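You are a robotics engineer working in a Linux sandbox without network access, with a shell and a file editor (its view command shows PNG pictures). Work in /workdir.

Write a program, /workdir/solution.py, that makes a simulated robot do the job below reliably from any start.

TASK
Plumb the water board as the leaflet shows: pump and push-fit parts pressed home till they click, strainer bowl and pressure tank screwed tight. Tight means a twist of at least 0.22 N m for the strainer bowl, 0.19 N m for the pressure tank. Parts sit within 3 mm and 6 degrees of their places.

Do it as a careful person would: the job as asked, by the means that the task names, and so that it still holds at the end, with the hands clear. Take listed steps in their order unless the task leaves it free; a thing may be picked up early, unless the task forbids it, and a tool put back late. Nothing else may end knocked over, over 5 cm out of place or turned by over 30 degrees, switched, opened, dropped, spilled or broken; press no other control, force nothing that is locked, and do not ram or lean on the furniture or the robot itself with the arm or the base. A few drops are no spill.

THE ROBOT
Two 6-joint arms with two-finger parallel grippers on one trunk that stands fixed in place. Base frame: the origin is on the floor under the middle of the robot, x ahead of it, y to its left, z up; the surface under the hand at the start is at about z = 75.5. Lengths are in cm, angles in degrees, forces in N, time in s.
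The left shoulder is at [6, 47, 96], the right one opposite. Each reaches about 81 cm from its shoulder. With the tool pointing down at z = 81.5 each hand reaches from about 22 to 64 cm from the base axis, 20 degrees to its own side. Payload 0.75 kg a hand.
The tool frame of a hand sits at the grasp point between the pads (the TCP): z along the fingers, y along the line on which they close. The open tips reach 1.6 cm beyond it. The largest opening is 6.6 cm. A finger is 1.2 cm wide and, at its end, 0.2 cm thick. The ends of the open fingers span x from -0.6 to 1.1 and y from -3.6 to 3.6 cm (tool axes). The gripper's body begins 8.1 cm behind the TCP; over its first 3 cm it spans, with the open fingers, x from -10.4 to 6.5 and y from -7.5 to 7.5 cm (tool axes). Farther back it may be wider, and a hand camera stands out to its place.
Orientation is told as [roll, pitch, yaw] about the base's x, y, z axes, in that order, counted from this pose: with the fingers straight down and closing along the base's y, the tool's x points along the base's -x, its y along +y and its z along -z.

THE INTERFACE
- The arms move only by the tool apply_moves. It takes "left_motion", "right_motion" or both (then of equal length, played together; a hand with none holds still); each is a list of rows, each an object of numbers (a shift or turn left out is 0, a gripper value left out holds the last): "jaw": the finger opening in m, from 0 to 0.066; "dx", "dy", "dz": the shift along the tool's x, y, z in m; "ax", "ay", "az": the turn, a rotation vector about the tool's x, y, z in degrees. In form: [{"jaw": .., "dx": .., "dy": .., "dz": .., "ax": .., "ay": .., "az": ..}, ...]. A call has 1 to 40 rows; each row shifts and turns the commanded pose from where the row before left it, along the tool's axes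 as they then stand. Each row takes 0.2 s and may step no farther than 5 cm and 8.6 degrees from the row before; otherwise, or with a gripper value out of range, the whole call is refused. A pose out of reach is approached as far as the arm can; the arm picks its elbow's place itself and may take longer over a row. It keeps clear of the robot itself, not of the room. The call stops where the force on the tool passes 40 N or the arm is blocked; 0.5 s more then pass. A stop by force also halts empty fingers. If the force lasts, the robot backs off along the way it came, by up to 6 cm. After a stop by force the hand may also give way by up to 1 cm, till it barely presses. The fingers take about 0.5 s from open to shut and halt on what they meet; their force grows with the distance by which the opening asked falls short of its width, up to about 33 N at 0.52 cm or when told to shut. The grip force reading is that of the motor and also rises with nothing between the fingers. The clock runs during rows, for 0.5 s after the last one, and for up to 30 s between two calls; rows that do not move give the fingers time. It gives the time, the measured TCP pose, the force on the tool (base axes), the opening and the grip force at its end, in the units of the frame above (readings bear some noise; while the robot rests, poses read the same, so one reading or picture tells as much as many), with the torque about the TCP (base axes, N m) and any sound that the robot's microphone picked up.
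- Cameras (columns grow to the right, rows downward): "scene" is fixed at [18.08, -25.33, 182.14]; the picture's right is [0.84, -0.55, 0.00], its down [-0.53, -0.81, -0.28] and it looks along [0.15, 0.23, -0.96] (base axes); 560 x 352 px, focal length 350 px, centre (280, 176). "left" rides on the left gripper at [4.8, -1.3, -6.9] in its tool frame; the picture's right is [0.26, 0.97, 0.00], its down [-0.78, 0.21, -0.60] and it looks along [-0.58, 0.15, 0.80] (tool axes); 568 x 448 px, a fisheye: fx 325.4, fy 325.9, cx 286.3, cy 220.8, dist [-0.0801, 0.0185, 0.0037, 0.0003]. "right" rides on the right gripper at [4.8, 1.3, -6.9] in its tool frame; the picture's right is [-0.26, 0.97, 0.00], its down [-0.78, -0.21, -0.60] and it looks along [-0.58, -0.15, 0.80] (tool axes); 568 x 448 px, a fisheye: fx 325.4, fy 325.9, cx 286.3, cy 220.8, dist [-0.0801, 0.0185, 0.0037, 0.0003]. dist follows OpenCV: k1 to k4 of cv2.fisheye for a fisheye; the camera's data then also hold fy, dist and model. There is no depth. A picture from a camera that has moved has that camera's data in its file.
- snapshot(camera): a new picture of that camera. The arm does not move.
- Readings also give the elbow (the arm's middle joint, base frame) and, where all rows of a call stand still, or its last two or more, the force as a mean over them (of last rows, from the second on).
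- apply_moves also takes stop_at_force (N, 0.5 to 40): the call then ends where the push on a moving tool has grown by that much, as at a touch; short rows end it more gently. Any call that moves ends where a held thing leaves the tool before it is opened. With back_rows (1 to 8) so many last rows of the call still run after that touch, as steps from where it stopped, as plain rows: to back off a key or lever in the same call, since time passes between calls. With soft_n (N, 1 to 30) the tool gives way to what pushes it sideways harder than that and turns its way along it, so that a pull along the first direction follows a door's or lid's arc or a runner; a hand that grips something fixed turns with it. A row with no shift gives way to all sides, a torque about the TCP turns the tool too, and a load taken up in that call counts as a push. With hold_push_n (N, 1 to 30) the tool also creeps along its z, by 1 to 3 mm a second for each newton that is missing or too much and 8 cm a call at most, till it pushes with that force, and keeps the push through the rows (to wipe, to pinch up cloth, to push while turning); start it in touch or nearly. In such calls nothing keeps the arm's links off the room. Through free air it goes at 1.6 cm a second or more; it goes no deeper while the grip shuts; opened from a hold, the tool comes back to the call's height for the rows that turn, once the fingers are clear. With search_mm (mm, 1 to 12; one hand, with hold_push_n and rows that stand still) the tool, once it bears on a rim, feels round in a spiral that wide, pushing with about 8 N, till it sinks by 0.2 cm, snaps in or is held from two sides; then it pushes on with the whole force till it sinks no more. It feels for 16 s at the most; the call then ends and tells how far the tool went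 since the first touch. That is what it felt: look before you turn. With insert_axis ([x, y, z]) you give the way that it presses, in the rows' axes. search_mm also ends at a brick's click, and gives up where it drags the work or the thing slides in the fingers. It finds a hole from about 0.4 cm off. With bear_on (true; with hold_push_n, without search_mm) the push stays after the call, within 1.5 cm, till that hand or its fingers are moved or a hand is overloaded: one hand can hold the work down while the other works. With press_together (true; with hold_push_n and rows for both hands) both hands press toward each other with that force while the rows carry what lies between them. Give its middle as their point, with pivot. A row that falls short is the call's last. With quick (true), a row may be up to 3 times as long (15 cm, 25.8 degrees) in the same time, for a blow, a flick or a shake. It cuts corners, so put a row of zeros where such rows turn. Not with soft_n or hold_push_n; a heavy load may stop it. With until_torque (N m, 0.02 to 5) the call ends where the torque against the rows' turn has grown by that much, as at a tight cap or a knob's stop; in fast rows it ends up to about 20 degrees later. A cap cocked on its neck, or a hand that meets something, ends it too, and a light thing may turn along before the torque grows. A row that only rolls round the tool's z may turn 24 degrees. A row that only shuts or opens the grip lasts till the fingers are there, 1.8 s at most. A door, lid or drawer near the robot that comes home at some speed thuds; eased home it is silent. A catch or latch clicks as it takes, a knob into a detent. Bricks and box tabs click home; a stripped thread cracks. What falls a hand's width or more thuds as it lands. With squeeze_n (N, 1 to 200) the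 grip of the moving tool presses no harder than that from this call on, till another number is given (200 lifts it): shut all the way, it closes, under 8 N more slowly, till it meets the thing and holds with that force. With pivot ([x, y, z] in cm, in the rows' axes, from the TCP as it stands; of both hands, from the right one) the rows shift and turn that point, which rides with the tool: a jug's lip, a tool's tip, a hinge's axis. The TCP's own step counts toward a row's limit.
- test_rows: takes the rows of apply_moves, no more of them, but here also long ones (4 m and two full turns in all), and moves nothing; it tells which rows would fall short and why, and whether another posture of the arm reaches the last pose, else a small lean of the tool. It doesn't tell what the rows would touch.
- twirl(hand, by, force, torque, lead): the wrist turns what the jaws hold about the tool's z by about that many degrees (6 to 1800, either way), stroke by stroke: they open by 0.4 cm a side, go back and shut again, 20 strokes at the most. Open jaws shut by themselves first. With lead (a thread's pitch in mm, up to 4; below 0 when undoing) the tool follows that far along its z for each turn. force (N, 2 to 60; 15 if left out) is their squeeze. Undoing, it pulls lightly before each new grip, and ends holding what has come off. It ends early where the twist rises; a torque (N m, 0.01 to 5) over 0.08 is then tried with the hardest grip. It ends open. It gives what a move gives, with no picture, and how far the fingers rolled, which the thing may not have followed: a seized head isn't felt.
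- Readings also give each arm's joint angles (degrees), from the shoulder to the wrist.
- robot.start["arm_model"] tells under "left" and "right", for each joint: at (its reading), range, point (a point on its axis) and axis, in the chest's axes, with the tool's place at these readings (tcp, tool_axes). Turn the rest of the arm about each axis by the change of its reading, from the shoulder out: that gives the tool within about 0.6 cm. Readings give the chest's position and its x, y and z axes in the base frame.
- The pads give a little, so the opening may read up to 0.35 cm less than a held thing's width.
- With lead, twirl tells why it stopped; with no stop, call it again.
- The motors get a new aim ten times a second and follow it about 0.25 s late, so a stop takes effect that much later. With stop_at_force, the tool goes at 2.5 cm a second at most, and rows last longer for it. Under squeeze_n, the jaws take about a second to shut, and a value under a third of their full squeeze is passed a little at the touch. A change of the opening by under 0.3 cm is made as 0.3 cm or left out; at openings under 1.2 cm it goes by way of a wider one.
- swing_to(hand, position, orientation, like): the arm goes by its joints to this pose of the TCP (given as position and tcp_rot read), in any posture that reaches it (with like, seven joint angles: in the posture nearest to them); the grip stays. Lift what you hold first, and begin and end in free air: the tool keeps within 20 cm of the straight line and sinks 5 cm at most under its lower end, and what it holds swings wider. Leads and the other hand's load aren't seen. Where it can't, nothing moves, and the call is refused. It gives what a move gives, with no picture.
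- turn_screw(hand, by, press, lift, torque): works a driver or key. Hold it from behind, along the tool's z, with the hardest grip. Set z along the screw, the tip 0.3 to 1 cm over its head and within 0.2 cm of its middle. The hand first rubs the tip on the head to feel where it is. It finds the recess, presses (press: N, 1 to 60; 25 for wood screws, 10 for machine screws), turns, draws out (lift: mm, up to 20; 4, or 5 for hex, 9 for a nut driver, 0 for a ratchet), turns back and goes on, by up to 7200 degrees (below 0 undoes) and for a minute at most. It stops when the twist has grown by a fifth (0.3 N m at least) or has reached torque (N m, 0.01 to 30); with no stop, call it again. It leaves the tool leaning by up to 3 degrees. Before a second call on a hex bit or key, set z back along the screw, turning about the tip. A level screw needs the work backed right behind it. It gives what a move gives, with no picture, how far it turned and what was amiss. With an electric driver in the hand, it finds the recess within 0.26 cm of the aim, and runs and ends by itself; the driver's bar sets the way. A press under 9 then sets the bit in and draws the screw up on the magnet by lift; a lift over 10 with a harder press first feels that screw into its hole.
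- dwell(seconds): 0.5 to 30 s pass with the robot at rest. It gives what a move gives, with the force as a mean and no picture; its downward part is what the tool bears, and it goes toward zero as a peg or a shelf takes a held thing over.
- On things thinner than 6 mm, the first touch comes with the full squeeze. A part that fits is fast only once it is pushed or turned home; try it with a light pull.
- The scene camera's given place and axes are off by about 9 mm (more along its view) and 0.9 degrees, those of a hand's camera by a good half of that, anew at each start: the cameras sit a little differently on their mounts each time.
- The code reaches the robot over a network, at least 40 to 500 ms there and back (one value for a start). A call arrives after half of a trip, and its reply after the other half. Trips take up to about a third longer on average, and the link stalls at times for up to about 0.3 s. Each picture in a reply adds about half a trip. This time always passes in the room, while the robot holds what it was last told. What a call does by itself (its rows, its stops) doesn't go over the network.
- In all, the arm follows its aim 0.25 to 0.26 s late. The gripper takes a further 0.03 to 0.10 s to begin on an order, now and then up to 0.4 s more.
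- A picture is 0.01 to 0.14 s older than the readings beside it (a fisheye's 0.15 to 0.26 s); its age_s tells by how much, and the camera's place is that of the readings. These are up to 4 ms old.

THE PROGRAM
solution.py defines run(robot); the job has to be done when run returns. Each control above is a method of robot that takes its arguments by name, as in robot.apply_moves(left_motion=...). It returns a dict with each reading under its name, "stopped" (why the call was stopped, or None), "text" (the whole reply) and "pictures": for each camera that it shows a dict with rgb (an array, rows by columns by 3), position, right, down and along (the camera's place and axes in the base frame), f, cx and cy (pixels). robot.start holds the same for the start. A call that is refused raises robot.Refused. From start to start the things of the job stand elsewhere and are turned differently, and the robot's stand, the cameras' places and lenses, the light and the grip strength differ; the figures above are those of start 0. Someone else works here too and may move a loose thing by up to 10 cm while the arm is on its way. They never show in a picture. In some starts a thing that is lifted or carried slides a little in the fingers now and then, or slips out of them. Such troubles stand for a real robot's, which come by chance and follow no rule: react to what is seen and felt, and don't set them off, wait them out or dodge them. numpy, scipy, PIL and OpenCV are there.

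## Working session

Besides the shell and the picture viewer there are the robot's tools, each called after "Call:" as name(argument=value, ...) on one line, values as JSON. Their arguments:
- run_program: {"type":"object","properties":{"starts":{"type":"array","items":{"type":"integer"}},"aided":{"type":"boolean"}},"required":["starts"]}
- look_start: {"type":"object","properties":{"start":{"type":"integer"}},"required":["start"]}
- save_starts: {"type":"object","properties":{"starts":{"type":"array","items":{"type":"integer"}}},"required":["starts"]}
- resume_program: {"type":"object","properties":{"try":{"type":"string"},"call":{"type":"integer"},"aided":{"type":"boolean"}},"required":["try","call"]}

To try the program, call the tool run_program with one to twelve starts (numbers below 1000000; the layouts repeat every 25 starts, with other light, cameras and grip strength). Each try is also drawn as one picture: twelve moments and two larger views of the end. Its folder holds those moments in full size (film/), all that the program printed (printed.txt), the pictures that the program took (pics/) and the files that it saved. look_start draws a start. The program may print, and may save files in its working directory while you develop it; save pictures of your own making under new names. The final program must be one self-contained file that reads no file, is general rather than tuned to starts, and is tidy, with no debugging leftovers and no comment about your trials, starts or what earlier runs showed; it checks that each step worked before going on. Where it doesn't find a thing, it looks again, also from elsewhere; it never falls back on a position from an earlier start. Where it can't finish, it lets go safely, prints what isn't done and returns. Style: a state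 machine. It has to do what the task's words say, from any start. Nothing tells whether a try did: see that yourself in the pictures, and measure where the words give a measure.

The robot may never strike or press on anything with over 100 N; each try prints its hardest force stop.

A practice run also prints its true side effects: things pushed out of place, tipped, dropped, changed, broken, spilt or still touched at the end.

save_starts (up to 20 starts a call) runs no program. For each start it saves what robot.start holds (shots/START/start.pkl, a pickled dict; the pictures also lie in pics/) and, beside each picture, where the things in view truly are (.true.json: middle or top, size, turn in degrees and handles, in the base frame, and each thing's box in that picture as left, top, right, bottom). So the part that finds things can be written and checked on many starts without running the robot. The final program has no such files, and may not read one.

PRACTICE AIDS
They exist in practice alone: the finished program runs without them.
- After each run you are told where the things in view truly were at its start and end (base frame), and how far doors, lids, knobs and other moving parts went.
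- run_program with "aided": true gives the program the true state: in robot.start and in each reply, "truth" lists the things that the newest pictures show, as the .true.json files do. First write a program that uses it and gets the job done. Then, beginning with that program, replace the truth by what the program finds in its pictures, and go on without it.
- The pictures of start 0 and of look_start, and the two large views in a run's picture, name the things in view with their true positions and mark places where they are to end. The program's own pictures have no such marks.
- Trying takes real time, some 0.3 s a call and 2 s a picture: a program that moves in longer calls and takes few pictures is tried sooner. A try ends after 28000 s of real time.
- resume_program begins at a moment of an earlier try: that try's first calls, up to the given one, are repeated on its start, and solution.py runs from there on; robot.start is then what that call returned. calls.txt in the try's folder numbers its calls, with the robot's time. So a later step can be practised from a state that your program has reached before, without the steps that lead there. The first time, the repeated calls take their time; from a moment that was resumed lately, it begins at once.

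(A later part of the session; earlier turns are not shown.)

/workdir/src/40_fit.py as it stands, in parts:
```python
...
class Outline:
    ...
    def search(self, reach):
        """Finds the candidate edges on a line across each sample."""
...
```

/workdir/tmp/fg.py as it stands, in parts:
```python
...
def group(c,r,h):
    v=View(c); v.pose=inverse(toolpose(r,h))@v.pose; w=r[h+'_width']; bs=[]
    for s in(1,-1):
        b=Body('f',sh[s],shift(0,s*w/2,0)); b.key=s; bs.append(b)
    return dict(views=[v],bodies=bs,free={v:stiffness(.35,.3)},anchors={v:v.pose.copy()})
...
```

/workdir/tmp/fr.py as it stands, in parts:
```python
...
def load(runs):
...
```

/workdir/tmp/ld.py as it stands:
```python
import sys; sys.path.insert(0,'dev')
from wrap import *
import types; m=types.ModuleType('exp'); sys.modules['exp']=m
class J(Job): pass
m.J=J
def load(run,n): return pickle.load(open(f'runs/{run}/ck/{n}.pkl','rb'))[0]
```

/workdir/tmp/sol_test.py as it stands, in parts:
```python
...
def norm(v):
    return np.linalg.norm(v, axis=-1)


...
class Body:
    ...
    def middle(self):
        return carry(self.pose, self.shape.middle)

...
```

```bash
cd /workdir && cat src/10_math.py | sed -n 30,125p; grep -n "def \|^class " src/20_solids.py src/60_eyes.py src/62_find.py; sed -n '/^def resting_poses/,/^def /p;/^def homes/,/^class /p' src/62_find.py src/60_eyes.py
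```

```text
def pose(rotation=None, position=(0, 0, 0)):
    result = np.eye(4)
    if rotation is not None:
        result[:3, :3] = rotation
    result[:3, 3] = position
    return result


def shift(x, y=None, z=None):
    return pose(None, x if y is None else (x, y, z))


def translations(steps):
    result = np.tile(np.eye(4), (len(steps), 1, 1))
    result[:, :3, 3] = steps
    return result


def turn(axis, degrees):
    """Pose of a pure rotation; a stack of them for an array of angles."""
    radians = np.radians(degrees)[..., None, None]
    cross = np.cross(np.eye(3), unit(axis))
    result = np.zeros(radians.shape[:-2] + (4, 4))
    result[..., :3, :3] = np.eye(3) + np.sin(radians) * cross + (1 - np.cos(radians)) * (cross @ cross)
    result[..., 3, 3] = 1
    return result


def turn_about(point, axis, degrees):
    return shift(point) @ turn(axis, degrees) @ shift(-np.asarray(point, float))


def swing(point, start, end):
    """The least turn about the point that takes one direction into another."""
    return turn_about(point, np.cross(start, end), angle(start, end))


def inverse(poses):
    result = np.zeros_like(poses)
    result[..., :3, :3] = np.swapaxes(poses[..., :3, :3], -1, -2)
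    result[..., :3, 3] = -np.einsum('...ji,...j->...i', poses[..., :3, :3], poses[..., :3, 3])
    result[..., 3, 3] = 1
    return result


def carry(poses, points):
    """The points moved by a pose, or by each of a stack of poses."""
    points = np.asarray(points, float)
    moved = points @ np.swapaxes(poses[..., :3, :3], -1, -2)
    return moved + (poses[..., :3, 3] if points.ndim == 1 else poses[..., None, :3, 3])


def nudged(start, step):
    """The pose turned about its own origin by step[:3] and shifted by step[3:], in base axes."""
    return pose(Rotation.from_rotvec(step[:3], degrees=True).as_matrix() @ start[:3, :3], start[:3, 3] + step[3:])


def offset(start, end):
    """The step that nudges start into end."""
    rotation = Rotation.from_matrix(end[..., :3, :3] @ np.swapaxes(start[..., :3, :3], -1, -2))
    return np.concatenate([rotation.as_rotvec(degrees=True), end[..., :3, 3] - start[..., :3, 3]], -1)


def apart(a, b):
    """Distance and angle between two poses."""
    step = offset(a, b)
    return norm(step[3:]), norm(step[:3])


def frame(z_axis, y_hint, position=(0, 0, 0)):
    z_axis = unit(z_axis)
    x_axis = unit(np.cross(y_hint, z_axis))
    return pose(np.column_stack([x_axis, np.cross(z_axis, x_axis), z_axis]), position)


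def across(axis):
    """Two unit vectors square to the axis and to each other."""
    first = unit(np.cross(axis, X if abs(axis[0]) < 0.8 else Y))
    return first, np.cross(axis, first)


def stiffness(degrees, cm):
    """Information matrix of a pose that is known to so many degrees and cm along the base axes."""
    return np.diag(1 / np.r_[np.broadcast_to(degrees, 3), np.broadcast_to(cm, 3)].astype(float) ** 2)


def tied(body, hinge, degrees, cm):
    """The same for a body that can turn and shift by so much about and along the axes of a hinge pose."""
    matrix = np.kron(np.eye(2), hinge[:3, :3].T)
    matrix[3:, :3] = hinge[:3, :3].T @ np.radians(np.cross(np.eye(3), hinge[:3, 3] - body.position)).T
    return matrix.T @ stiffness(degrees, cm) @ matrix
src/20_solids.py:6:class Rod:
src/20_solids.py:9:    def __init__(self, a, b, radius, colour, cap=None, end_radius=None, trust=1.0, rims=(1, 1)):
src/20_solids.py:19:    def edges(self, eye, spacing):
src/20_solids.py:42:    def distance(self, points):
src/20_solids.py:51:class Hull:
src/20_solids.py:54:    def __init__(self, corners, colour, cap=None, trust=1.0):
src/20_solids.py:65:    def edges(self, eye, spacing):
src/20_solids.py:75:    def distance(self, points):
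src/20_solids.py:79:def box(xs, ys, zs, colour, cap=None, trust=1.0):
src/20_solids.py:83:def upright(x, y, z0, z1, radius, colour, cap=None, **options):
src/20_solids.py:87:class Shape:
src/20_solids.py:90:    def __init__(self, solids, spacing=0.3, clear=False):
src/20_solids.py:105:    def edges(self, eye):
src/20_solids.py:111:    def distance(self, points, within):
src/20_solids.py:121:    def marks(self):
src/20_solids.py:130:    def cast(self, eye, rays):
src/20_solids.py:147:    def _meet_rods(eye, rays, rods):
src/20_solids.py:162:    def _meet_hulls(eye, rays, faces):
src/20_solids.py:171:class Body:
src/20_solids.py:174:    def __init__(self, name, shape, at=None):
src/20_solids.py:178:    def position(self):
src/20_solids.py:182:    def middle(self):
src/20_solids.py:185:    def distance(self, points, within):
src/20_solids.py:189:def cast(bodies, eye, rays):
src/60_eyes.py:6:def best_pose(view, body, others, poses, blur, samples=160):
src/60_eyes.py:16:def grid(*axes):
src/60_eyes.py:20:def steps(reach, size):
src/60_eyes.py:24:class Eyes:
src/60_eyes.py:27:    def __init__(self, rig):
src/60_eyes.py:32:    def view(self, arm):
src/60_eyes.py:44:    def place(view, camera=None):
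src/60_eyes.py:50:    def fit_mount(arm, views):
src/60_eyes.py:66:    def find_board(self, view):
src/60_eyes.py:87:    def sight(self, view, doubt):
src/60_eyes.py:107:    def note(self, view, information):
src/60_eyes.py:113:    def calibrate(self, move_board):
src/60_eyes.py:119:        def board_at(x):
src/60_eyes.py:122:        def misses(x):
src/60_eyes.py:140:    def orient(self, views):
src/60_eyes.py:163:    def anchor(self, view):
src/60_eyes.py:175:    def both_views(self, arm):
src/60_eyes.py:180:    def spot(self, part, views, options, doubt):
src/60_eyes.py:194:    def spot_standing(self, part, view, reach, level):
src/60_eyes.py:206:    def spot_seated(self, part, views, seat):
src/60_eyes.py:213:    def spot_held(self, arm, views, hand, reach):
src/62_find.py:6:def resting_poses(part):
src/62_find.py:22:def swatches(body, count=40):
src/62_find.py:35:def alike(tones, wanted, paler=1.0, richer=1.0):
src/62_find.py:43:class Survey:
src/62_find.py:49:    def __init__(self, views, known, span=25):
src/62_find.py:53:    def evidence(self):
src/62_find.py:73:    def volume(self, colour):
src/62_find.py:85:    def floor(self):
src/62_find.py:97:    def guesses(self, part, count):
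src/62_find.py:127:    def is_free(self, part, guess):
src/62_find.py:133:    def glance(self, part, guess, colours):
src/62_find.py:142:    def showing(self, body):
src/62_find.py:152:    def nearest(self, body, count):
src/62_find.py:156:    def check(self, body, guess, doubt):
src/62_find.py:164:    def find_stand(self, stand, around):
src/62_find.py:177:    def find_at_home(self, part, home):
src/62_find.py:183:    def find_part(self, part):
src/62_find.py:198:def levelled(part, rest):
src/62_find.py:203:def unlikeness(part, a, b):
src/62_find.py:210:def homes(part, rack, holder):
def resting_poses(part):
    """The ways in which a part can rest on a level surface, with its middle over the origin."""
    points, tilts = part.shape.edges(part.shape.middle + 1000 * Y)[0] - part.shape.middle, np.arange(-2, 183, 2)
    poses = []
    for spin in np.arange(0, 360 / part.folds, 90) if part.folds else [0]:
        turns = turn(Y, tilts) @ turn(Z, spin)
        heights = -carry(turns, points)[..., 2].min(1)
        masses = heights + part.top_heavy * turns[:, 2, 2]
        for k in range(1, len(tilts) - 1):
            stable = masses[k] <= masses[max(k - 5, 0):k + 6].min()
            if stable and (spin == 0 or 0 < tilts[k] < 180) and not (part.two_ended and tilts[k] > 170):
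                poses.append((heights[k], shift(0, 0, heights[k]) @ turns[k] @ shift(-part.shape.middle)))
    lowest = min(height for height, _ in poses)
    return [rest for k, (height, rest) in enumerate(poses) if k == 0 or height < 1.5 * lowest]


def swatches(body, count=40):
def homes(part, rack, holder):
    """The poses in which the two stands keep a part."""
    colour = part.name.split()[0]
    places = {'ring': (rack, -4.5, 0.5, 0.8, 0), 'bowl': (rack, -11.5, 4, 0, 0), 'tank': (holder, 4, -4, -1, 0),
              'long link': (holder, -6, 0, -1.7, 0), 'short link': (holder, 3.25, 4.5, -1.7, 90),
              f'{colour} riser': (rack, 3.5, {'blue': -5.2, 'red': 5.2}.get(colour, 0), -1.8, 0),
              f'{colour} valve': (rack, 11.5, {'red': -5.2, 'green': 5.2}.get(colour, 0), 0, 0)}
    if part.name not in places:
        return []
    stand, x, y, z, yaw = places[part.name]
    return [stand.pose @ shift(x, y, z) @ turn(Z, yaw)]
# ---------------------------------------------------------------- looking and calibrating

CAMERA = stiffness(0.25, 0.1)            # how well a calibrated arm knows its camera's pose


def best_pose(view, body, others, poses, blur, samples=160):
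    """Scores of a stack of poses of the body, judged by the edges that it shows at its own pose."""
    outline = Outline(view, body, others, hidden_by_hand=False)
    if len(outline) < 8:
        return np.zeros(len(poses))
    outline.thin(samples)
    return np.concatenate([edge_scores(outline, view.project(carry(chunk, outline.local)), blur)
                           for chunk in np.array_split(poses, len(poses) // 500 + 1)])


def grid(*axes):
    return np.array(list(itertools.product(*axes)), float)


def steps(reach, size):
    return np.arange(-round(reach / size), round(reach / size) + 1) * size


class Eyes:
```

```bash
cd /workdir && cat dev/wrap.py dev/exp.py dev/S.py; echo -----; cat tmp/us.py; sed -n 175,232p src/60_eyes.py; grep -n "" runs/054_start614/calls.txt | awk '{print $0}' | sed -n '255,344p' | awk -F: '{print $2}' | tr '\n' ';' | cut -c1-1500; echo; cat runs/052_start410/printed.txt | cut -c1-160 | head -5
```

```text
"""dev wrapper: logging, pictures, checkpoints"""
import S
from S import *
from tru import poses_from
class Rec:
    def __init__(s,robot,n=0):
        s._r=robot; s.start=robot.start; s.Refused=robot.Refused; s.n=n; s.last=robot.start; s.truth=None; s.f=open('moves.txt','w'); s.g=open('aims.txt','w')
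    def __getattr__(s,name):
        def f(**kw):
            r=getattr(s._r,name)(**kw); s.n+=1
            if name!='snapshot': s.last=r
            if r.get('truth'): s.truth=r['truth']
            if name=='apply_moves' and JOB[0] is not None:
                h='left' if 'left_motion' in kw else 'right'; a=getattr(JOB[0].rig,h)
                s.g.write(json.dumps([s.n,h,len(kw[h+'_motion']),a.aim.round(3).tolist(),r[h+'_joint angles'],r[h+'_position'],a.load.name if a.load else '',a.aim_known,sys._getframe(2).f_code.co_name,sys._getframe(3).f_code.co_name,sys._getframe(4).f_code.co_name,bool(r['stopped'])])+'\n'); s.g.flush()
            if name=='apply_moves':
                h='left' if 'left_motion' in kw else 'right'
                s.f.write(f"{s.n} {h} {len(kw.get(h+'_motion',[]))} t{r['time']} {r[h+'_position']} F{r[h+'_contact_force']} T{r[h+'_ft_torque']} w{r[h+'_width']} g{r[h+'_gripper_force']} {r['stopped']} "+str({k:v for k,v in r.items() if not k.startswith(('left_','right_','chest')) and k not in('text','time','pictures','stopped','truth')})+'\n'); s.f.flush()
            return r
        return f
LOG=[None]; JOB=[None]; NP=[0]
def fmt(v):
    if isinstance(v,(float,np.floating)): return f'{v:.2f}'
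    if isinstance(v,np.ndarray): return '['+' '.join(f'{x:.2f}' for x in v.ravel())+']'
    return str(v)
def trace(*words,**k):
    job=JOB[0]; fit=k.pop('fit',None)
    if fit is not None:
        sh,c=fit.support(); k=dict(share=sh,n=int(c),**k); NP[0]+=1; k['pic']=NP[0]
        if words[0]=='spot' and job.rig.robot.truth: k['err']=versus(job,fit.things[0])
        vs=list(dict.fromkeys(o.view for o in fit.outlines))
        if vs: os.makedirs('fits',exist_ok=True); cv2.imwrite(f'fits/{NP[0]:03d}.jpg',tile([draw(v,fit.outlines,1.5,text=f'{NP[0]} {v.arm.side} {words[0]} {fit.support(view=v)[0]:.2f}') for v in vs],len(vs))[...,::-1].copy())
    LOG[0].write(f'{job.rig.robot.n:4d} '+' '.join(map(fmt,words))+' '+' '.join(f'{a}={fmt(b)}' for a,b in k.items())+'\n'); LOG[0].flush()
S.trace=trace
def dump(job,state):
    r=job.rig.robot; job.rig.robot=None
    keep=[(p,p.__dict__.pop('grips',None)) for p in job.parts]
    os.makedirs('ck',exist_ok=True); pickle.dump((job,state),open(f'ck/{r.n}.pkl','wb'))
    job.rig.robot=r
    for p,g in keep:
        if g is not None: p.grips=g
def refresh(job,parts):
    old={p.name:p for p in job.parts}; job.parts=[old[q.name] for q in parts]
    for p,q in zip(job.parts,parts):
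        for a,v in q.__dict__.items():
            if a not in('pose','fitted','leans','entered','setbacks','turned','bar') or not hasattr(p,a): setattr(p,a,v)
    job.__dict__.setdefault('beside',np.zeros(2)); job.__dict__.setdefault('rounds',2); job.__dict__.setdefault('last_seen',None)
    for a in job.rig.arms: a.__dict__.setdefault('tried',[])
    for p in job.parts:
        if 'threaded' in p.__dict__: p.entered=p.__dict__.pop('threaded')
    for b in job.rig.bodies: b.shape.__dict__.setdefault('clear',False)
    job.stands=tuple(b for b in job.rig.bodies if b.name in('rack','holder'))
def begin(robot,cls,ck=None):
    LOG[0]=open('log.txt','w')
    if ck is None: job=cls(Rec(robot)); state='survey'
    else:
        run,n=ck; job,state=pickle.load(open(f'/workdir/runs/{run}/ck/{n}.pkl','rb')); job.__class__=cls; job.rig.robot=Rec(robot,n)
        refresh(job,make_parts())
        job.board.shape=board_shape(); job.__dict__.setdefault('trouble',None)
    JOB[0]=job
    return job,state
def snap(job):
    for p in job.parts:
        if p.pose is None or p.leans: continue
        low=carry(p.pose,p.shape.edges(p.shape.middle+1000*Y)[0])[:,2].min()
        levels=np.array([74,76.2,77.0,74.5,74.4,75.2] if abs(p.pose[2,2])>.9 and ('link' in p.name or 'riser' in p.name or p.name in('ring','tank')) else [74,76.2])
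        if p.name=='ring': levels=np.array([77.0])
        p.pose=shift(0,0,levels[np.abs(levels-low).argmin()]-low)@p.pose
def start_no(): return int(os.getcwd().split('start')[-1])
def quick(robot,cls):
    """skips the survey if an earlier run of this start has one"""
    import glob
    for f in sorted(glob.glob(f'/workdir/runs/*_start{start_no()}/ck/42.pkl'))[::-1]:
        run=f.split('/')[3]
        if int(run[:3])<33 or not os.path.exists(f) or os.path.samefile(f'/workdir/runs/{run}','.'): continue
        job,state=begin(robot,cls,(run,42)); job.rig.robot.n=0
        for arm in job.rig.arms:
            arm.read(robot.start); arm.aim,arm.aim_known=arm.joints+arm.lag(arm.joints),False
        job.rig.robot.n=1000; snap(job); job.rig.bodies[1].shape=wall_shape()
        return job,'choose'
    return begin(robot,cls)
def enter(job,state):
    dump(job,state.__name__); trace('==',state.__name__,job.part and job.part.name,t=float(job.rig.robot.last['time']),cpu=time.process_time(),real=time.strftime('%H:%M:%S'))
def truth_of(job,name):
    return [(t['centre'],t['tilt'],t['yaw']) for t in job.rig.robot.truth or [] if name in t['name']]
def versus(job,part):
    out=[]
    for t in job.rig.robot.truth or []:
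        if part.name.split()[-1] in t['name']:
            c=carry(part.pose,{'pump':(0,.45,0)}.get(part.name,(-.75*('valve' in part.name),0,0))+t['size'][2]/2*Z)
            out.append((norm(c-t['centre']),fmt(c-t['centre'])+f" tilt {angle(part.pose[:3,2],Z):.1f}/{t['tilt']}"))
    return min(out)[1] if out else '-'
from wrap import *
import wrap as W, traceback
class J(Job):
    def step(self,state):
        try: nxt=Job.step(self,state)
        except Exception as e:
            trace('CRASH',traceback.format_exc()[-500:].replace('\n',' | ')); self.trouble=Trouble('crash'); self.part.setbacks+=3
            if state==self.finish or self.board.pose is None: return None
            nxt=self.recover if self.part.setbacks<=S.PATIENCE else self.finish
        if nxt==self.finish and not all(p.fitted for p in self.parts) and self.board.pose is not None:
            part=self.part; trace('SKIP',part.name,truth_of(self,part.name.split()[-1]))
            try: self.finish()
            except Exception: trace('CRASH',traceback.format_exc()[-500:].replace('\n',' | '))
            if any(a.load for a in self.rig.arms): return None
            part.fitted=True
            if part.pose is None or part.middle[2]>88: part.pose=shift(0,200,0)
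            for p in self.parts:
                if part.name=='pump' and 'link' in p.name or p.name==part.name.replace('riser','valve'): p.fitted=True; p.pose=p.pose if p.pose is not None else shift(0,200,0)
            return self.choose
        return nxt
S.print=lambda *a:None
def run(robot):
    job,state=begin(robot,J); state=getattr(job,state)
    while state:
        W.enter(job,state); state=job.step(state)
import os; os.environ['OPENBLAS_NUM_THREADS']='1'
import glob as _g
for _f in sorted(_g.glob('/workdir/src/*.py')): exec(compile(open(_f).read(),_f,'exec'))
import pickle,json,time,sys
from geo import save,tile,start,truth,calls
np.set_printoptions(precision=2,suppress=True,linewidth=200)
def draw(view,outlines,s=1,crop=None,flip=True,text=None):
    im=cv2.resize(view.rgb,None,fx=s,fy=s,interpolation=cv2.INTER_CUBIC)
    for o in outlines:
        if o.view is not view: continue
        f=getattr(o,'found',np.ones(len(o)))
        for p,k in zip(view.project(o.points()),f):
            cv2.circle(im,tuple(int(v) for v in ((p+.5)*s-.5)*16),16 if s>1.5 else 8,(0,255,0) if k>.5 else (255,0,255),-1,cv2.LINE_AA,4)
    if crop is not None:
        c,r=crop; c=np.clip(c,r,view.size-r); im=im[int((c[1]-r)*s):int((c[1]+r)*s),int((c[0]-r)*s):int((c[0]+r)*s)]
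    if flip and view.dist is not None: im=im[::-1,::-1].copy()
    if text is not None: cv2.putText(im,str(text),(4,18),0,.55,(255,255,0),2)
    return im
def render(view,bodies,step=1):
    u,v=np.meshgrid(np.arange(0,view.size[0],step),np.arange(0,view.size[1],step))
    d,c,t,i=cast(bodies+view.hand,view.position,view.rays(np.stack([u,v],-1).reshape(-1,2).astype(float)))
    return c.reshape(u.shape+(3,)).astype(np.uint8)
-----
"""offline replay of the first survey of an unaided run: us.py RUN start..."""
import sys; sys.path.insert(0,'tmp')
from bw import *
def first_survey(run,s):
    d=f'runs/{run}_start{s}'; F=Fake(d); F.start=start(s); job=Job(F); job.rig.robot=F
    pics=sorted(glob.glob(d+'/pics/*.png'),key=lambda f:int(os.path.basename(f).split('_')[0]))[3:]
    views=[]; 
    sides=[f.split('_')[-1][:-4] for f in pics]; nr=sides.index('left'); nl=sides[nr:].index('right')
    def look_round():
        for f,side in list(zip(pics,sides))[:nr+min(nl,10)]:
            arm=getattr(job.rig,side); other=job.rig.other(arm)
            if side=='left': other.joints=HOME.copy()
            F.q=[f]; views.append(job.eyes.view(arm))
        return views
    job.look_round=look_round; job.survey(); job.pics=pics[len(views):]
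    return job,views
def report(job,s):
    T=truth(s); out=[]
    for p in job.parts:
        ts=[t for t in T if p.name.split()[-1] in t['name'] and (p.name.split()[0] in t['name'] or 'riser' in p.name or ' ' not in p.name)]
        if p.name=='stop': ts=[t for t in ts if 'blank' in t['name']]
        if p.pose is None: out.append(f'{p.name}:NONE'); continue
        if not ts: continue
        e=min(norm(carry(p.pose,{'pump':(0,.45,0)}.get(p.name,(-.75*('valve' in p.name),0,0))+t['size'][2]/2*Z)-t['centre']) for t in ts)
        if e>.45 or p.leans: out.append(f"{p.name}:{e:.1f}{'L' if p.leans else ''} t{angle(p.pose[:3,2],Z):.0f}/{ts[0]['tilt']}")
    return out
if __name__=='__main__':
  for s in map(int,sys.argv[2:]):
    t=time.process_time(); job,views=first_survey(sys.argv[1],s); print(s,len(views),report(job,s),f'{time.process_time()-t:.0f}s',flush=True)
    def both_views(self, arm):
        """This arm's view and, if it shows enough of the board to be placed by it, the other's."""
        views = [self.view(each) for each in (arm, self.rig.other(arm))]
        return [view for view in views if self.anchor(view) or view.arm is arm]

    def spot(self, part, views, options, doubt):
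        """Fits the part from the best of these optional poses on; tells the share of its edges that were found."""
        start, others = part.pose, [body for body in self.rig.bodies if body is not part]
        misses = norm(carry(options, part.shape.marks) - carry(start, part.shape.marks)).mean(1)
        scores = sum(best_pose(view, part, [*others, *view.hand], options, 4, 100) for view in views) / len(views)
        part.pose = options[(scores - 0.03 * misses).argmax()]
        fit = Fit(views, [part], {part: doubt}, others, spreads=(8, 4, 2.5, 1.5), anchors={part: start})
        share, count = fit.support()
        if not part.folds:
            tilt = swing(start[:3, 3], start[:3, 2], part.pose[:3, 2])
            part.pose = shift(part.position - start[:3, 3]) @ tilt @ start
        trace('spot', fit=fit, step=offset(start, part.pose))
        return share * count / (count + 5)

    def spot_standing(self, part, view, reach, level):
        """Corrects the pose of a part at rest within reach of its believed place, with its middle near the level."""
        middle = part.middle
        yaws = steps(12 * reach, 6) if part.folds or abs(part.pose[2, 2]) < 0.95 else [0]
        options = np.concatenate([translations(grid(steps(reach, reach / 8), steps(reach, reach / 8), [0]))
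                                  @ turn_about(middle, Z, yaw) @ part.pose for yaw in yaws])
        tilt = 3 if part.leans else 0.3
        share = self.spot(part, [view], options, tied(part, shift(middle), (tilt, tilt, 10), (reach, reach, 0.35)))
        sight, drift = part.middle - view.position, part.middle[2] - level
        part.pose = shift(sight * (np.clip(drift, -0.35, 0.35) - drift) / min(sight[2], -0.5 * norm(sight))) @ part.pose
        return share

    def spot_seated(self, part, views, seat):
        """Fits a part that lies in its seat or askew on it."""
        part.pose = seat
        tilts = [np.eye(4), *(turn(axis, 15) for axis in turn(Z, np.arange(0, 360, 45))[:, :3, 0])]
        places = translations(grid(steps(0.6, 0.2), steps(0.6, 0.2), np.arange(-0.3, 1.6, 0.3))) @ seat
        return self.spot(part, views, np.concatenate([places @ tilt for tilt in tilts]), stiffness(8, 0.6))

    def spot_held(self, arm, views, hand, reach):
        """Corrects the arm's grip on its load; tells whether that was seen. hand is where the tool truly is."""
        part, pads, several, found = arm.load, hand @ shift(PAD), len(views) > 1, []
        for size in (reach, 1.5, 2.6)[:2 + several]:
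            part.pose = hand @ inverse(arm.grip)
            slides = translations(grid(steps(size, size / 5), [0], steps(size, size / 5)))
            options = np.concatenate([pads @ slides @ turn(Y, swung) @ inverse(pads) @ part.pose
                                      for swung in steps(20 * size, 4)])
            hinge = frame(hand[:3, 1], part.pose[:3, :3] @ arm.handle.axis, pads[:3, 3])
            turns = np.array([8 if arm.handle.use == SHIFT or arm.handle.radius else 0.8, 10 * size, 6 * size])
            turns *= (1 + several) * (0.1 if part.shape.clear else 0.5)
            share = self.spot(part, views, options, tied(part, hinge, turns, (0.4 * size, 0.4 * size, 0.1)))
            if share > part.faint:
                found.append((share - 0.06 * size, part.pose))
            if share > part.faint + 0.2 * several:
                break
        if found:
            arm.grip = inverse(max(found, key=lambda item: item[0])[1]) @ hand
        arm.follow()
        return bool(found)
255 497.6 s snapshot;256 507.2 s apply_moves;257 510.3 s apply_moves;258 510.4 s snapshot;259 515.2 s apply_moves;260 515.3 s snapshot;261 518.3 s apply_moves;262 518.5 s snapshot;263 523.6 s apply_moves;264 523.7 s snapshot;265 528.7 s apply_moves;266 528.8 s snapshot;267 539.7 s apply_moves;268 542.8 s apply_moves;269 542.9 s snapshot;270 546.7 s apply_moves;271 546.8 s snapshot;272 551.6 s apply_moves;273 551.8 s snapshot;274 555.7 s apply_moves;275 555.9 s snapshot;276 561.7 s apply_moves;277 561.8 s snapshot;278 572.4 s apply_moves;279 575.5 s apply_moves;280 575.6 s snapshot;281 580.3 s apply_moves;282 580.4 s snapshot;283 583.5 s apply_moves;284 583.6 s snapshot;285 588.7 s apply_moves;286 588.8 s snapshot;287 593.7 s apply_moves;288 593.8 s snapshot;289 604.7 s apply_moves;290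 607.8 s apply_moves;291 607.9 s snapshot;292 612.6 s apply_moves;293 612.8 s snapshot;294 615.9 s apply_moves;295 616.0 s snapshot;296 621.2 s apply_moves;297 621.3 s snapshot;298 626.1 s apply_moves;299 626.2 s snapshot;300 637.5 s apply_moves;301 640.6 s apply_moves;302 640.7 s snapshot;303 644.4 s apply_moves;304 644.6 s snapshot;305 649.4 s apply_moves;306 649.5 s snapshot;307 653.4 s apply_moves;308 653.6 s snapshot;309 659.8 s apply_moves;310 659.9 s snapshot;311 670.6 s apply_moves;312 673.8 s apply_moves;313 673.9 s snapshot;314 678.6 s apply_moves;315 678.7 s snapshot;316 681.9 s apply_moves;317 682.0 s snapshot;318 687.1 s apply_moves;319 687.3 s snapshot;320 692.1 s apply_moves;321 69

Setback at the screen: the screen is not in its place
Setback at the screen: no grip on the screen is in reach
Setback at the screen: no grip on the screen is in reach
Setback at the screen: no grip on the screen is in reach
Setback at the screen: no grip on the screen is in reach
```

```bash
cd /workdir && python3 - <<'E'
import glob,json,re,numpy as np
rows=[]
for d in glob.glob('runs/0[3-5]*_start*'):
    try: A={json.loads(l)[0]:json.loads(l) for l in open(d+'/aims.txt')}
    except Exception: continue
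    for l in open(d+'/moves.txt'):
        n=int(l.split()[0]); m=re.search(r'F\[(.*?)\]',l)
        if n in A and m:
            F=np.array(m.group(1).split(','),float); a=A[n]
            rows.append((a[4][3],np.linalg.norm(F),'limit' in l,bool(a[6]),a[8] in('bear',) or a[9] in ('bear','press'),a[2]))
R=np.array(rows,float); print(len(R))
for lo,hi in [(10,20),(20,25),(25,30),(30,35),(35,40),(40,45),(45,50),(50,60),(60,80),(80,160)]:
    k=(R[:,0]>=lo)&(R[:,0]<hi)&(R[:,4]==0)
    if k.sum(): print(lo,hi,k.sum(),'F med/90/max',np.percentile(R[k,1],[50,90,100]).round(0),'stops',int(R[k,2].sum()))
E
grep -h "gripped" runs/05[01]*/log.txt runs/04[4-9]*/log.txt 2>/dev/null | sed 's/.*q=\[//' | awk '{print int($3/5)*5}' | sort -n | uniq -c | head -8; cat tmp/bw.py | head -30; ls runs/052_start410/; python3 -c "
import pickle,sys
sys.path.insert(0,'tmp')
from us import *
for s in (10,14,18):
    job,v=pickle.load(open(f'tmp/sv/{s}.pkl','rb'))
    print(s,[(b.name,b.middle.round(1).tolist()) for b in job.rig.bodies if b.pose is not None and b.name in('board','rack','leaflet','holder','screen','stop','short link')])
"
```

```text
42376
10 20 4 F med/90/max [ 9. 15. 17.] stops 0
20 25 41 F med/90/max [21. 27. 30.] stops 0
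25 30 170 F med/90/max [24. 29. 34.] stops 1
30 35 329 F med/90/max [24. 31. 38.] stops 1
35 40 399 F med/90/max [21. 30. 35.] stops 1
40 45 865 F med/90/max [16. 27. 34.] stops 1
45 50 1497 F med/90/max [17. 26. 37.] stops 3
50 60 5474 F med/90/max [18. 24. 38.] stops 9
60 80 12364 F med/90/max [13. 20. 36.] stops 27
80 160 15939 F med/90/max [10. 15. 37.] stops 7
      4 35
      6 40
     15 45
     10 50
     20 55
      9 60
     13 65
     23 70
from ld import *
import glob,re
import wrap as W
class Fake:
    truth=None; n=0
    def __init__(s,d): s.d=d; s.q=[]
    def snapshot(s,camera):
        f=s.q.pop(0); assert camera in f,(camera,f)
        c=json.load(open(f[:-3]+'json')); c['rgb']=cv2.imread(f)[...,::-1].copy()
        return {'pictures':{camera:c}}
FITS=[]
def tr(*w,**k):
    if w[0]=='spot': FITS.append(k['fit'])
S.trace=tr
def fresh(job):
    refresh(job,make_parts())
    job.rig.bodies[1].shape=wall_shape(); job.board.shape=board_shape()
    for b in job.rig.bodies: b.shape.__dict__.setdefault('clear',False)
ims=[]
if __name__=='__main__':
  for s in (12,13,15,16):
    d=f'runs/038_start{s}'; L=open(d+'/log.txt').read()
    n=int(re.search(r'(\d+) == inspect bowl',L)[1]); job=load(d[5:],n); fresh(job); arm=job.arm; p=job.part
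    pics=sorted(glob.glob(d+'/pics/*.png'),key=lambda f:int(os.path.basename(f).split('_')[0]))
    num=lambda f:int(os.path.basename(f).split('_')[0])
    F=job.rig.robot=Fake(d); off=[num(f) for f in pics]
    k=[i for i,f in enumerate(pics) if num(f)>=n-1000]
    g0=arm.grip.copy()
    # find the first picture after the lift
    first=int(re.search(r'== inspect bowl.*\n *(\d+) spot',L)[1])
calls.txt
film
film.png
pics
printed.txt
solution.py
10 [('board', [47.7, 5.2, 77.1]), ('rack', [43.7, 41.1, 76.3]), ('holder', [55.8, -26.9, 75.6]), ('leaflet', [82.5, 5.0, 82.9]), ('short link', [65.7, -31.9, 76.9]), ('screen', [76.8, 31.9, 76.0]), ('stop', [31.0, 28.1, 74.9])]
14 [('board', [48.3, 4.0, 77.1]), ('rack', [43.1, 35.2, 76.3]), ('holder', [59.0, -31.2, 75.6]), ('leaflet', [85.8, 2.6, 82.9]), ('short link', [68.2, 9.1, 75.0]), ('screen', [32.0, 17.1, 76.0]), ('stop', [72.7, 30.3, 74.9])]
18 [('board', [48.2, -15.5, 77.1]), ('rack', [43.3, 17.8, 76.3]), ('holder', [54.1, -48.7, 75.6]), ('leaflet', [85.6, -13.5, 82.9]), ('short link', [69.6, -43.4, 75.0]), ('screen', [60.1, 29.9, 76.0]), ('stop', [71.3, 15.9, 74.9])]
```

View /workdir/runs/052_start410/film.png

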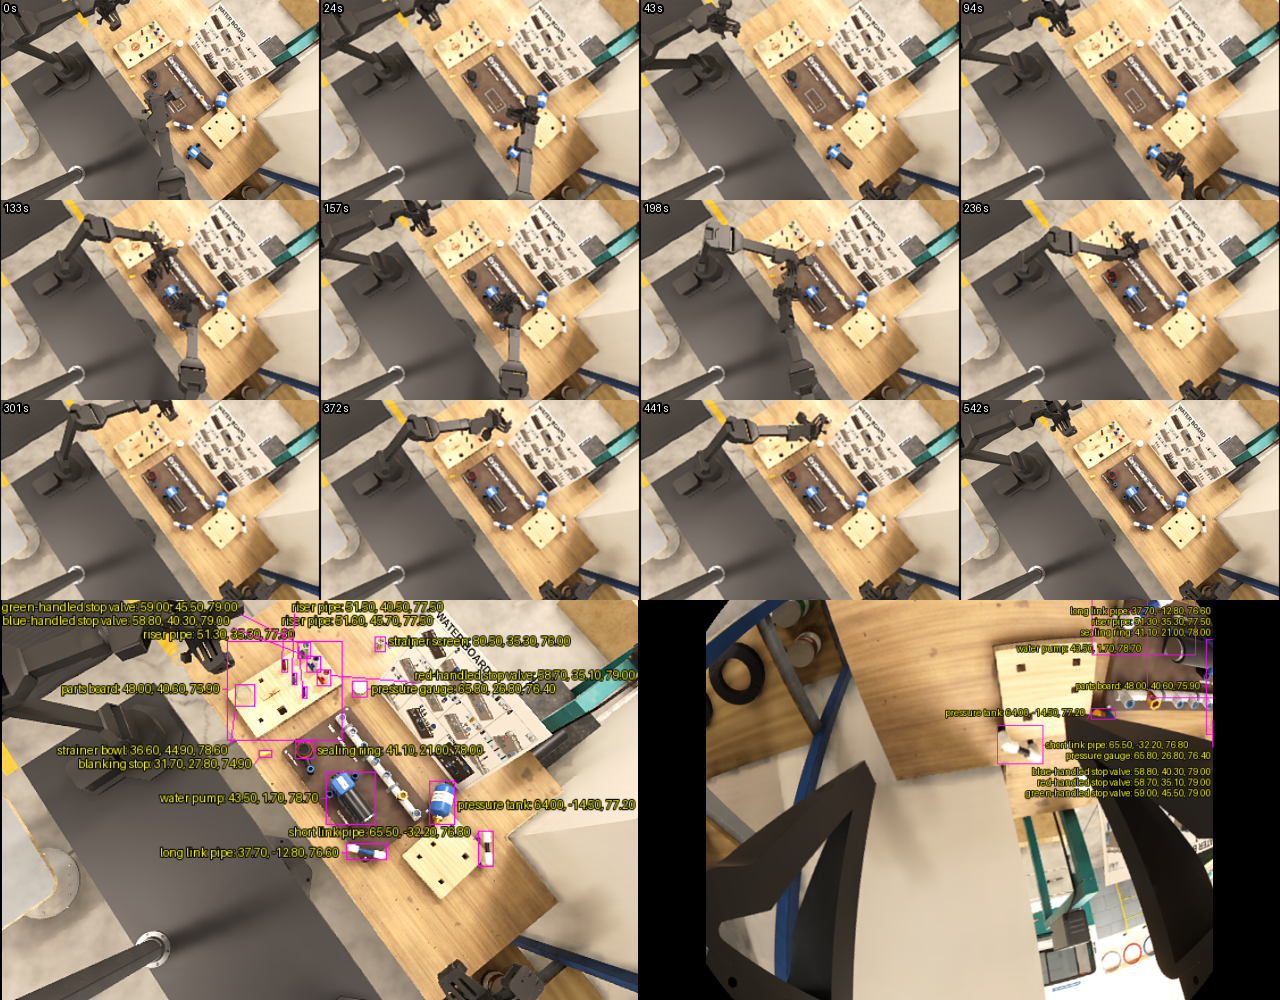

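```bash
cd /workdir && cp -r src tmp/src_bak_054 && sed -n 43,196p src/62_find.py; sed -n 28,48p src/60_eyes.py; sed -n 87,128p src/20_solids.py; sed -n 171,188p src/20_solids.py; cat tmp/ld.py
```

```text
class Survey:
    """A set of views, searched for things that aren't among the known bodies.

    A thing has to stand out from surroundings that are span cells wide.
    """

    def __init__(self, views, known, span=25):
        self.views, self.known, self.span, self.volumes = views, known, span, {}

    def evidence(self):
        """For each view: its tones, how unexplained they are, the cells that it sees and their pixels."""
        centres, evidence = CORNER + CELL * np.indices(CELLS).reshape(3, -1).T, []
        for view in self.views:
            columns, rows = view.size // 3
            pixels = grid(np.arange(rows), np.arange(columns))[:, ::-1] * 3 + 1
            rays = view.rays(pixels)
            depth, colour, _, index = cast([*self.known, *view.hand], view.position, rays)
            tones = tone(cv2.resize(view.rgb[:3 * rows, :3 * columns], (columns, rows), interpolation=cv2.INTER_AREA))
            tones, level = tones.reshape(-1, 3), (view.on_level(pixels, TABLE) - CORNER) / CELL
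            wood = (index < 0) & ((level > 0) & (level < CELLS))[:, :2].all(1) & (norm(tones - tone(WOOD)) < 0.7)
            if wood.sum() > 100:
                tones = tones - np.median(tones[wood], 0) + tone(WOOD)
            at = view.project(centres)
            cells = np.flatnonzero(view.shows(at))
            at = (at[cells] // 3).astype(np.int32) @ np.array([1, columns], np.int32)
            free = norm(centres[cells] - view.position) < depth[at] + 0.5
            evidence.append((tones, 1 - alike(tones, tone(colour)), cells[free].astype(np.int32), at[free]))
        return evidence

    def volume(self, colour):
        """For each cell, how well the views agree that something new of this colour stands out there."""
        if colour not in self.volumes:
            total, count = np.zeros(np.prod(CELLS), np.float32), np.full(np.prod(CELLS), 0.5, np.float32)
            for tones, new, cells, at in self.evidence:
                total[cells] += (alike(tones, tone(colour), 0.7, 1.5) * new)[at]
                count[cells] += 1
            agreed = (total / count).reshape(CELLS)
            self.volumes[colour] = (agreed - cv2.blur(agreed, (self.span, self.span))).ravel()
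        return self.volumes[colour]

    def floor(self):
        """The columns of cells in which a loose thing may rest, and the point on which it rests in each."""
        places = np.indices(CELLS[:2]).reshape(2, -1).T
        spots = np.c_[CORNER[:2] + CELL * places, np.full(len(places), TABLE)]
        free = (np.abs(spots - self.known[0].position - (7, 0, 0)) < (27, 60, 9)).all(1)
        for body in self.known:
            if body.name in ('board', 'rack', 'holder'):
                spots[body.distance(spots + 0.5 * Z, 1.0) < 0, 2] = body.position[2]
            elif body.name in ('leaflet', 'wall'):
                free &= body.distance(spots + Z, 1.0) > 0.7
        return places[free], spots[free]

    def guesses(self, part, count):
        """The poses at rest at which the part's colours agree best with the views."""
        places, spots = self.floor
        strides = np.array([CELLS[1] * CELLS[2], CELLS[2], 1])
        starts = places @ strides[:2] + np.round((spots[:, 2] - TABLE) / CELL).astype(int)
        chosen = []
        for rest in resting_poses(part):
            points, colours = swatches(Body('guess', part.shape, rest))
            low = points[:, 2] < 7
            volumes = [self.volume(tuple(colour)) for colour in colours[low]]
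            weights = np.minimum(norm(tone(colours[low]) - tone(WOOD)), 1) ** 2
            found, yaws = [], np.arange(0, 360, 15) if part.folds or abs(rest[2, 2]) < 0.99 else [0]
            for yaw in yaws:
                jumps = np.round((carry(turn(Z, yaw), points[low]) - 0.2 * Z) / CELL).astype(int)
                jumps[:, 2] = np.maximum(jumps[:, 2], 0)
                scores = np.average([volume.take(starts + jump, mode='clip')
                                     for volume, jump in zip(volumes, jumps @ strides)], 0, weights)
                for _ in range(3 if len(yaws) > 1 else 20):
                    best = scores.argmax()
                    found.append((scores[best], shift(spots[best]) @ turn(Z, yaw) @ rest))
                    scores[norm(places - places[best]) < 2 / CELL] = -1
            chosen += [item for item in sorted(found, key=lambda item: -item[0])[:24] if self.is_free(part, item[1])]
        best = max([score for score, _ in chosen], default=0)
        judged = [self.glance(part, guess, score / best) for score, guess in chosen if score > 0.25 * best]
        chosen = []
        for _, guess in sorted(judged, key=lambda item: -item[0]):
            if len(chosen) < count and all(unlikeness(part, guess, other) > 0.3 * part.shape.reach for other in chosen):
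                chosen.append(guess)
        return chosen

    def is_free(self, part, guess):
        """Whether no known body takes the space that the part needs at this pose."""
        marks, core = carry(guess, part.shape.marks), carry(guess, part.shape.middles)
        return all(np.mean(body.distance(marks, 0.0) < -0.4) < 0.1 and np.mean(body.distance(core, 0.0) < -0.3) < 0.25
                   for body in self.known)

    def glance(self, part, guess, colours):
        """A quick rating of a guess by its edges, and the guess shifted to where they agree best."""
        part.pose = guess
        poses = translations(grid(steps(0.6, 0.2), steps(0.6, 0.2), [0])) @ guess
        scores = np.zeros(len(poses))
        for view in self.showing(part)[:3]:
            scores += best_pose(view, part, [], poses, 2.5, 50)
        return scores.max() / 3 + 0.2 * colours, poses[scores.argmax()]

    def showing(self, body):
        """The views that show the body past the fingers, the nearest first."""
        marks, shown = carry(body.pose, body.shape.marks[:12]), []
        for view in sorted(self.views, key=lambda view: norm(view.position - body.middle)):
            inside = view.shows(view.project(marks))
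            if len(shown) < 8 and inside.mean() > 0.3:
                clear = cast(view.hand, view.position, unit(marks - view.position))[0] > norm(marks - view.position)
                shown += [view] * bool((inside & clear).mean() > 0.4)
        return shown

    def nearest(self, body, count):
        """The views that show most of the body's edges."""
        return sorted(self.showing(body), key=lambda view: -Outline(view, body, self.known).weights.sum())[:count]

    def check(self, body, guess, doubt):
        """Fits the body from the guess on; tells the share of its edges that were found."""
        body.pose = guess
        views = [copy.copy(view) for view in self.nearest(body, 4)]
        fit = Fit(views, [body], {body: doubt} | dict.fromkeys(views, CAMERA), self.known, spreads=(8, 4, 2.5, 1.5))
        share, count = fit.support()
        return share * count / (count + 5), body.pose

    def find_stand(self, stand, around):
        """Searches the neighbourhood of a pose for one of the big things that stay on the table."""
        stand.pose = around
        poses = np.concatenate([translations(grid(steps(12, 0.8), steps(12, 0.8), [0])) @ around @ turn(Z, yaw)
                                for yaw in steps(20, 4)])
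        scores, found = sum(best_pose(view, stand, self.known, poses, 6, 100) for view in self.nearest(stand, 3)), []
        for _ in range(3):
            guess = poses[np.argmax(scores)]
            scores = scores * (norm(poses[:, :3, 3] - guess[:3, 3]) > 2)
            found.append(self.check(stand, guess, stiffness((0.05, 0.05, 4), (1, 1, 0.05))))
        share, stand.pose = max(found, key=lambda item: item[0])
        return share

    def find_at_home(self, part, home):
        """Tells whether the part is where its stand keeps it."""
        share, _ = self.check(part, home, stiffness((0.3, 0.3, 10), 0.3))
        part.pose, part.leans = levelled(part, home), False
        return share > part.faint

    def find_part(self, part):
        """Tries the part wherever its colours show; tells the share of its edges at the best place."""
        doubt = stiffness((5, 5, 12), (0.8, 0.8, 0.3))
        found = [(*self.check(part, guess, doubt), guess) for guess in self.guesses(part, 4)]
        found = [item for item in found if self.is_free(part, item[1])]
        share, leaning, guess = max(found, key=lambda item: item[0], default=(0, None, None))
        if leaning is None:
            part.pose = None
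            return 0
        upright = swing(carry(leaning, part.shape.middle), leaning[:3, :3] @ guess[2, :3], Z) @ leaning
        part.leans = self.check(part, upright, stiffness((0.2, 0.2, 12), (0.8, 0.8, 0.3)))[0] < share - 0.06
        part.pose = leaning if part.leans else levelled(part, guess)
        return share

        self.rig = rig
        self.board = Body('board', board_shape())
        self.sightings = []

    def view(self, arm):
        """A new picture of an arm's camera, placed by the arm's calibration."""
        view = View(self.rig.robot.snapshot(camera=arm.side)['pictures'][arm.side])
        arm.joints = arm.nominal_joints(view.pose @ inverse(arm.stated_mount))
        arm.follow()
        other = self.rig.other(arm)
        view.arm, view.joints, view.width = arm, arm.joints, arm.width
        view.beside = finger_bodies(other.tool, other.width) + [Body('palm', PALM, other.tool)]
        self.place(view)
        return view

    @staticmethod
    def place(view, camera=None):
        arm = view.arm
        view.pose = arm.forward(view.joints) @ arm.mount if camera is None else camera
        view.hand = finger_bodies(view.pose @ inverse(arm.mount), view.width) + view.beside

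class Shape:
    """Solids that move together. A clear shape only veils what lies behind it."""

    def __init__(self, solids, spacing=0.3, clear=False):
        self.solids, self.spacing, self.clear = solids, spacing, clear
        rods = [s for s in solids if isinstance(s, Rod)]
        hulls = [s for s in solids if isinstance(s, Hull)]
        ordered = rods + hulls
        self.rod_count = len(rods)
        self.middles = np.array([s.middle for s in ordered])
        self.reaches = np.array([s.reach for s in ordered])
        self.colours = np.array([(s.colour, s.cap) for s in ordered], float)
        self.trusts = np.array([s.trust for s in ordered], float)
        self.rods = np.array([(*s.a, *s.axis, s.length, *s.radii) for s in rods]).reshape(-1, 9)
        self.faces = np.array([np.resize(s.faces, (MAX_FACES, 4)) for s in hulls]).reshape(-1, MAX_FACES, 4)
        self.middle = (self.middles.min(0) + self.middles.max(0)) / 2
        self.reach = (norm(self.middles - self.middle) + self.reaches).max()

    def edges(self, eye):
        """Points, tangents, steps and trust of all edges that a fit may use."""
        found = [(p, t, np.full(len(p), step), np.full(len(p), s.trust))
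                 for s in self.solids if s.trust > 0 for p, t, step in s.edges(eye, self.spacing)]
        return [np.concatenate(column) for column in zip(*found)]

    def distance(self, points, within):
        """Distance of each point from the shape; exact only where it is under within."""
        result = np.array(np.broadcast_to(within, len(points)), float)
        for solid in self.solids:
            near = np.flatnonzero(norm(points - solid.middle) - solid.reach < result)
            if len(near):
                result[near] = np.minimum(result[near], solid.distance(points[near]))
        return result

    def marks(self):
        """Points spread evenly over the shape's edges."""
        points = np.vstack([self.edges(self.middle + 1000 * eye)[0] for eye in (X + 0.1 * Z, Y + 0.1 * Z)])
        chosen, gaps = [], norm(points - self.middle) + 100
        for _ in range(40):
            chosen.append(points[gaps.argmax()])
            gaps = np.minimum(gaps, norm(points - chosen[-1]))
        return np.array(chosen)
class Body:
    """A shape at a pose."""

    def __init__(self, name, shape, at=None):
        self.name, self.shape, self.pose = name, shape, at

    @property
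    def position(self):
        return self.pose[:3, 3]

    @property
    def middle(self):
        return carry(self.pose, self.shape.middle)

    def distance(self, points, within):
        return self.shape.distance(carry(inverse(self.pose), points), within)


import sys; sys.path.insert(0,'dev')
from wrap import *
import types; m=types.ModuleType('exp'); sys.modules['exp']=m
class J(Job): pass
m.J=J
def load(run,n): return pickle.load(open(f'runs/{run}/ck/{n}.pkl','rb'))[0]
```

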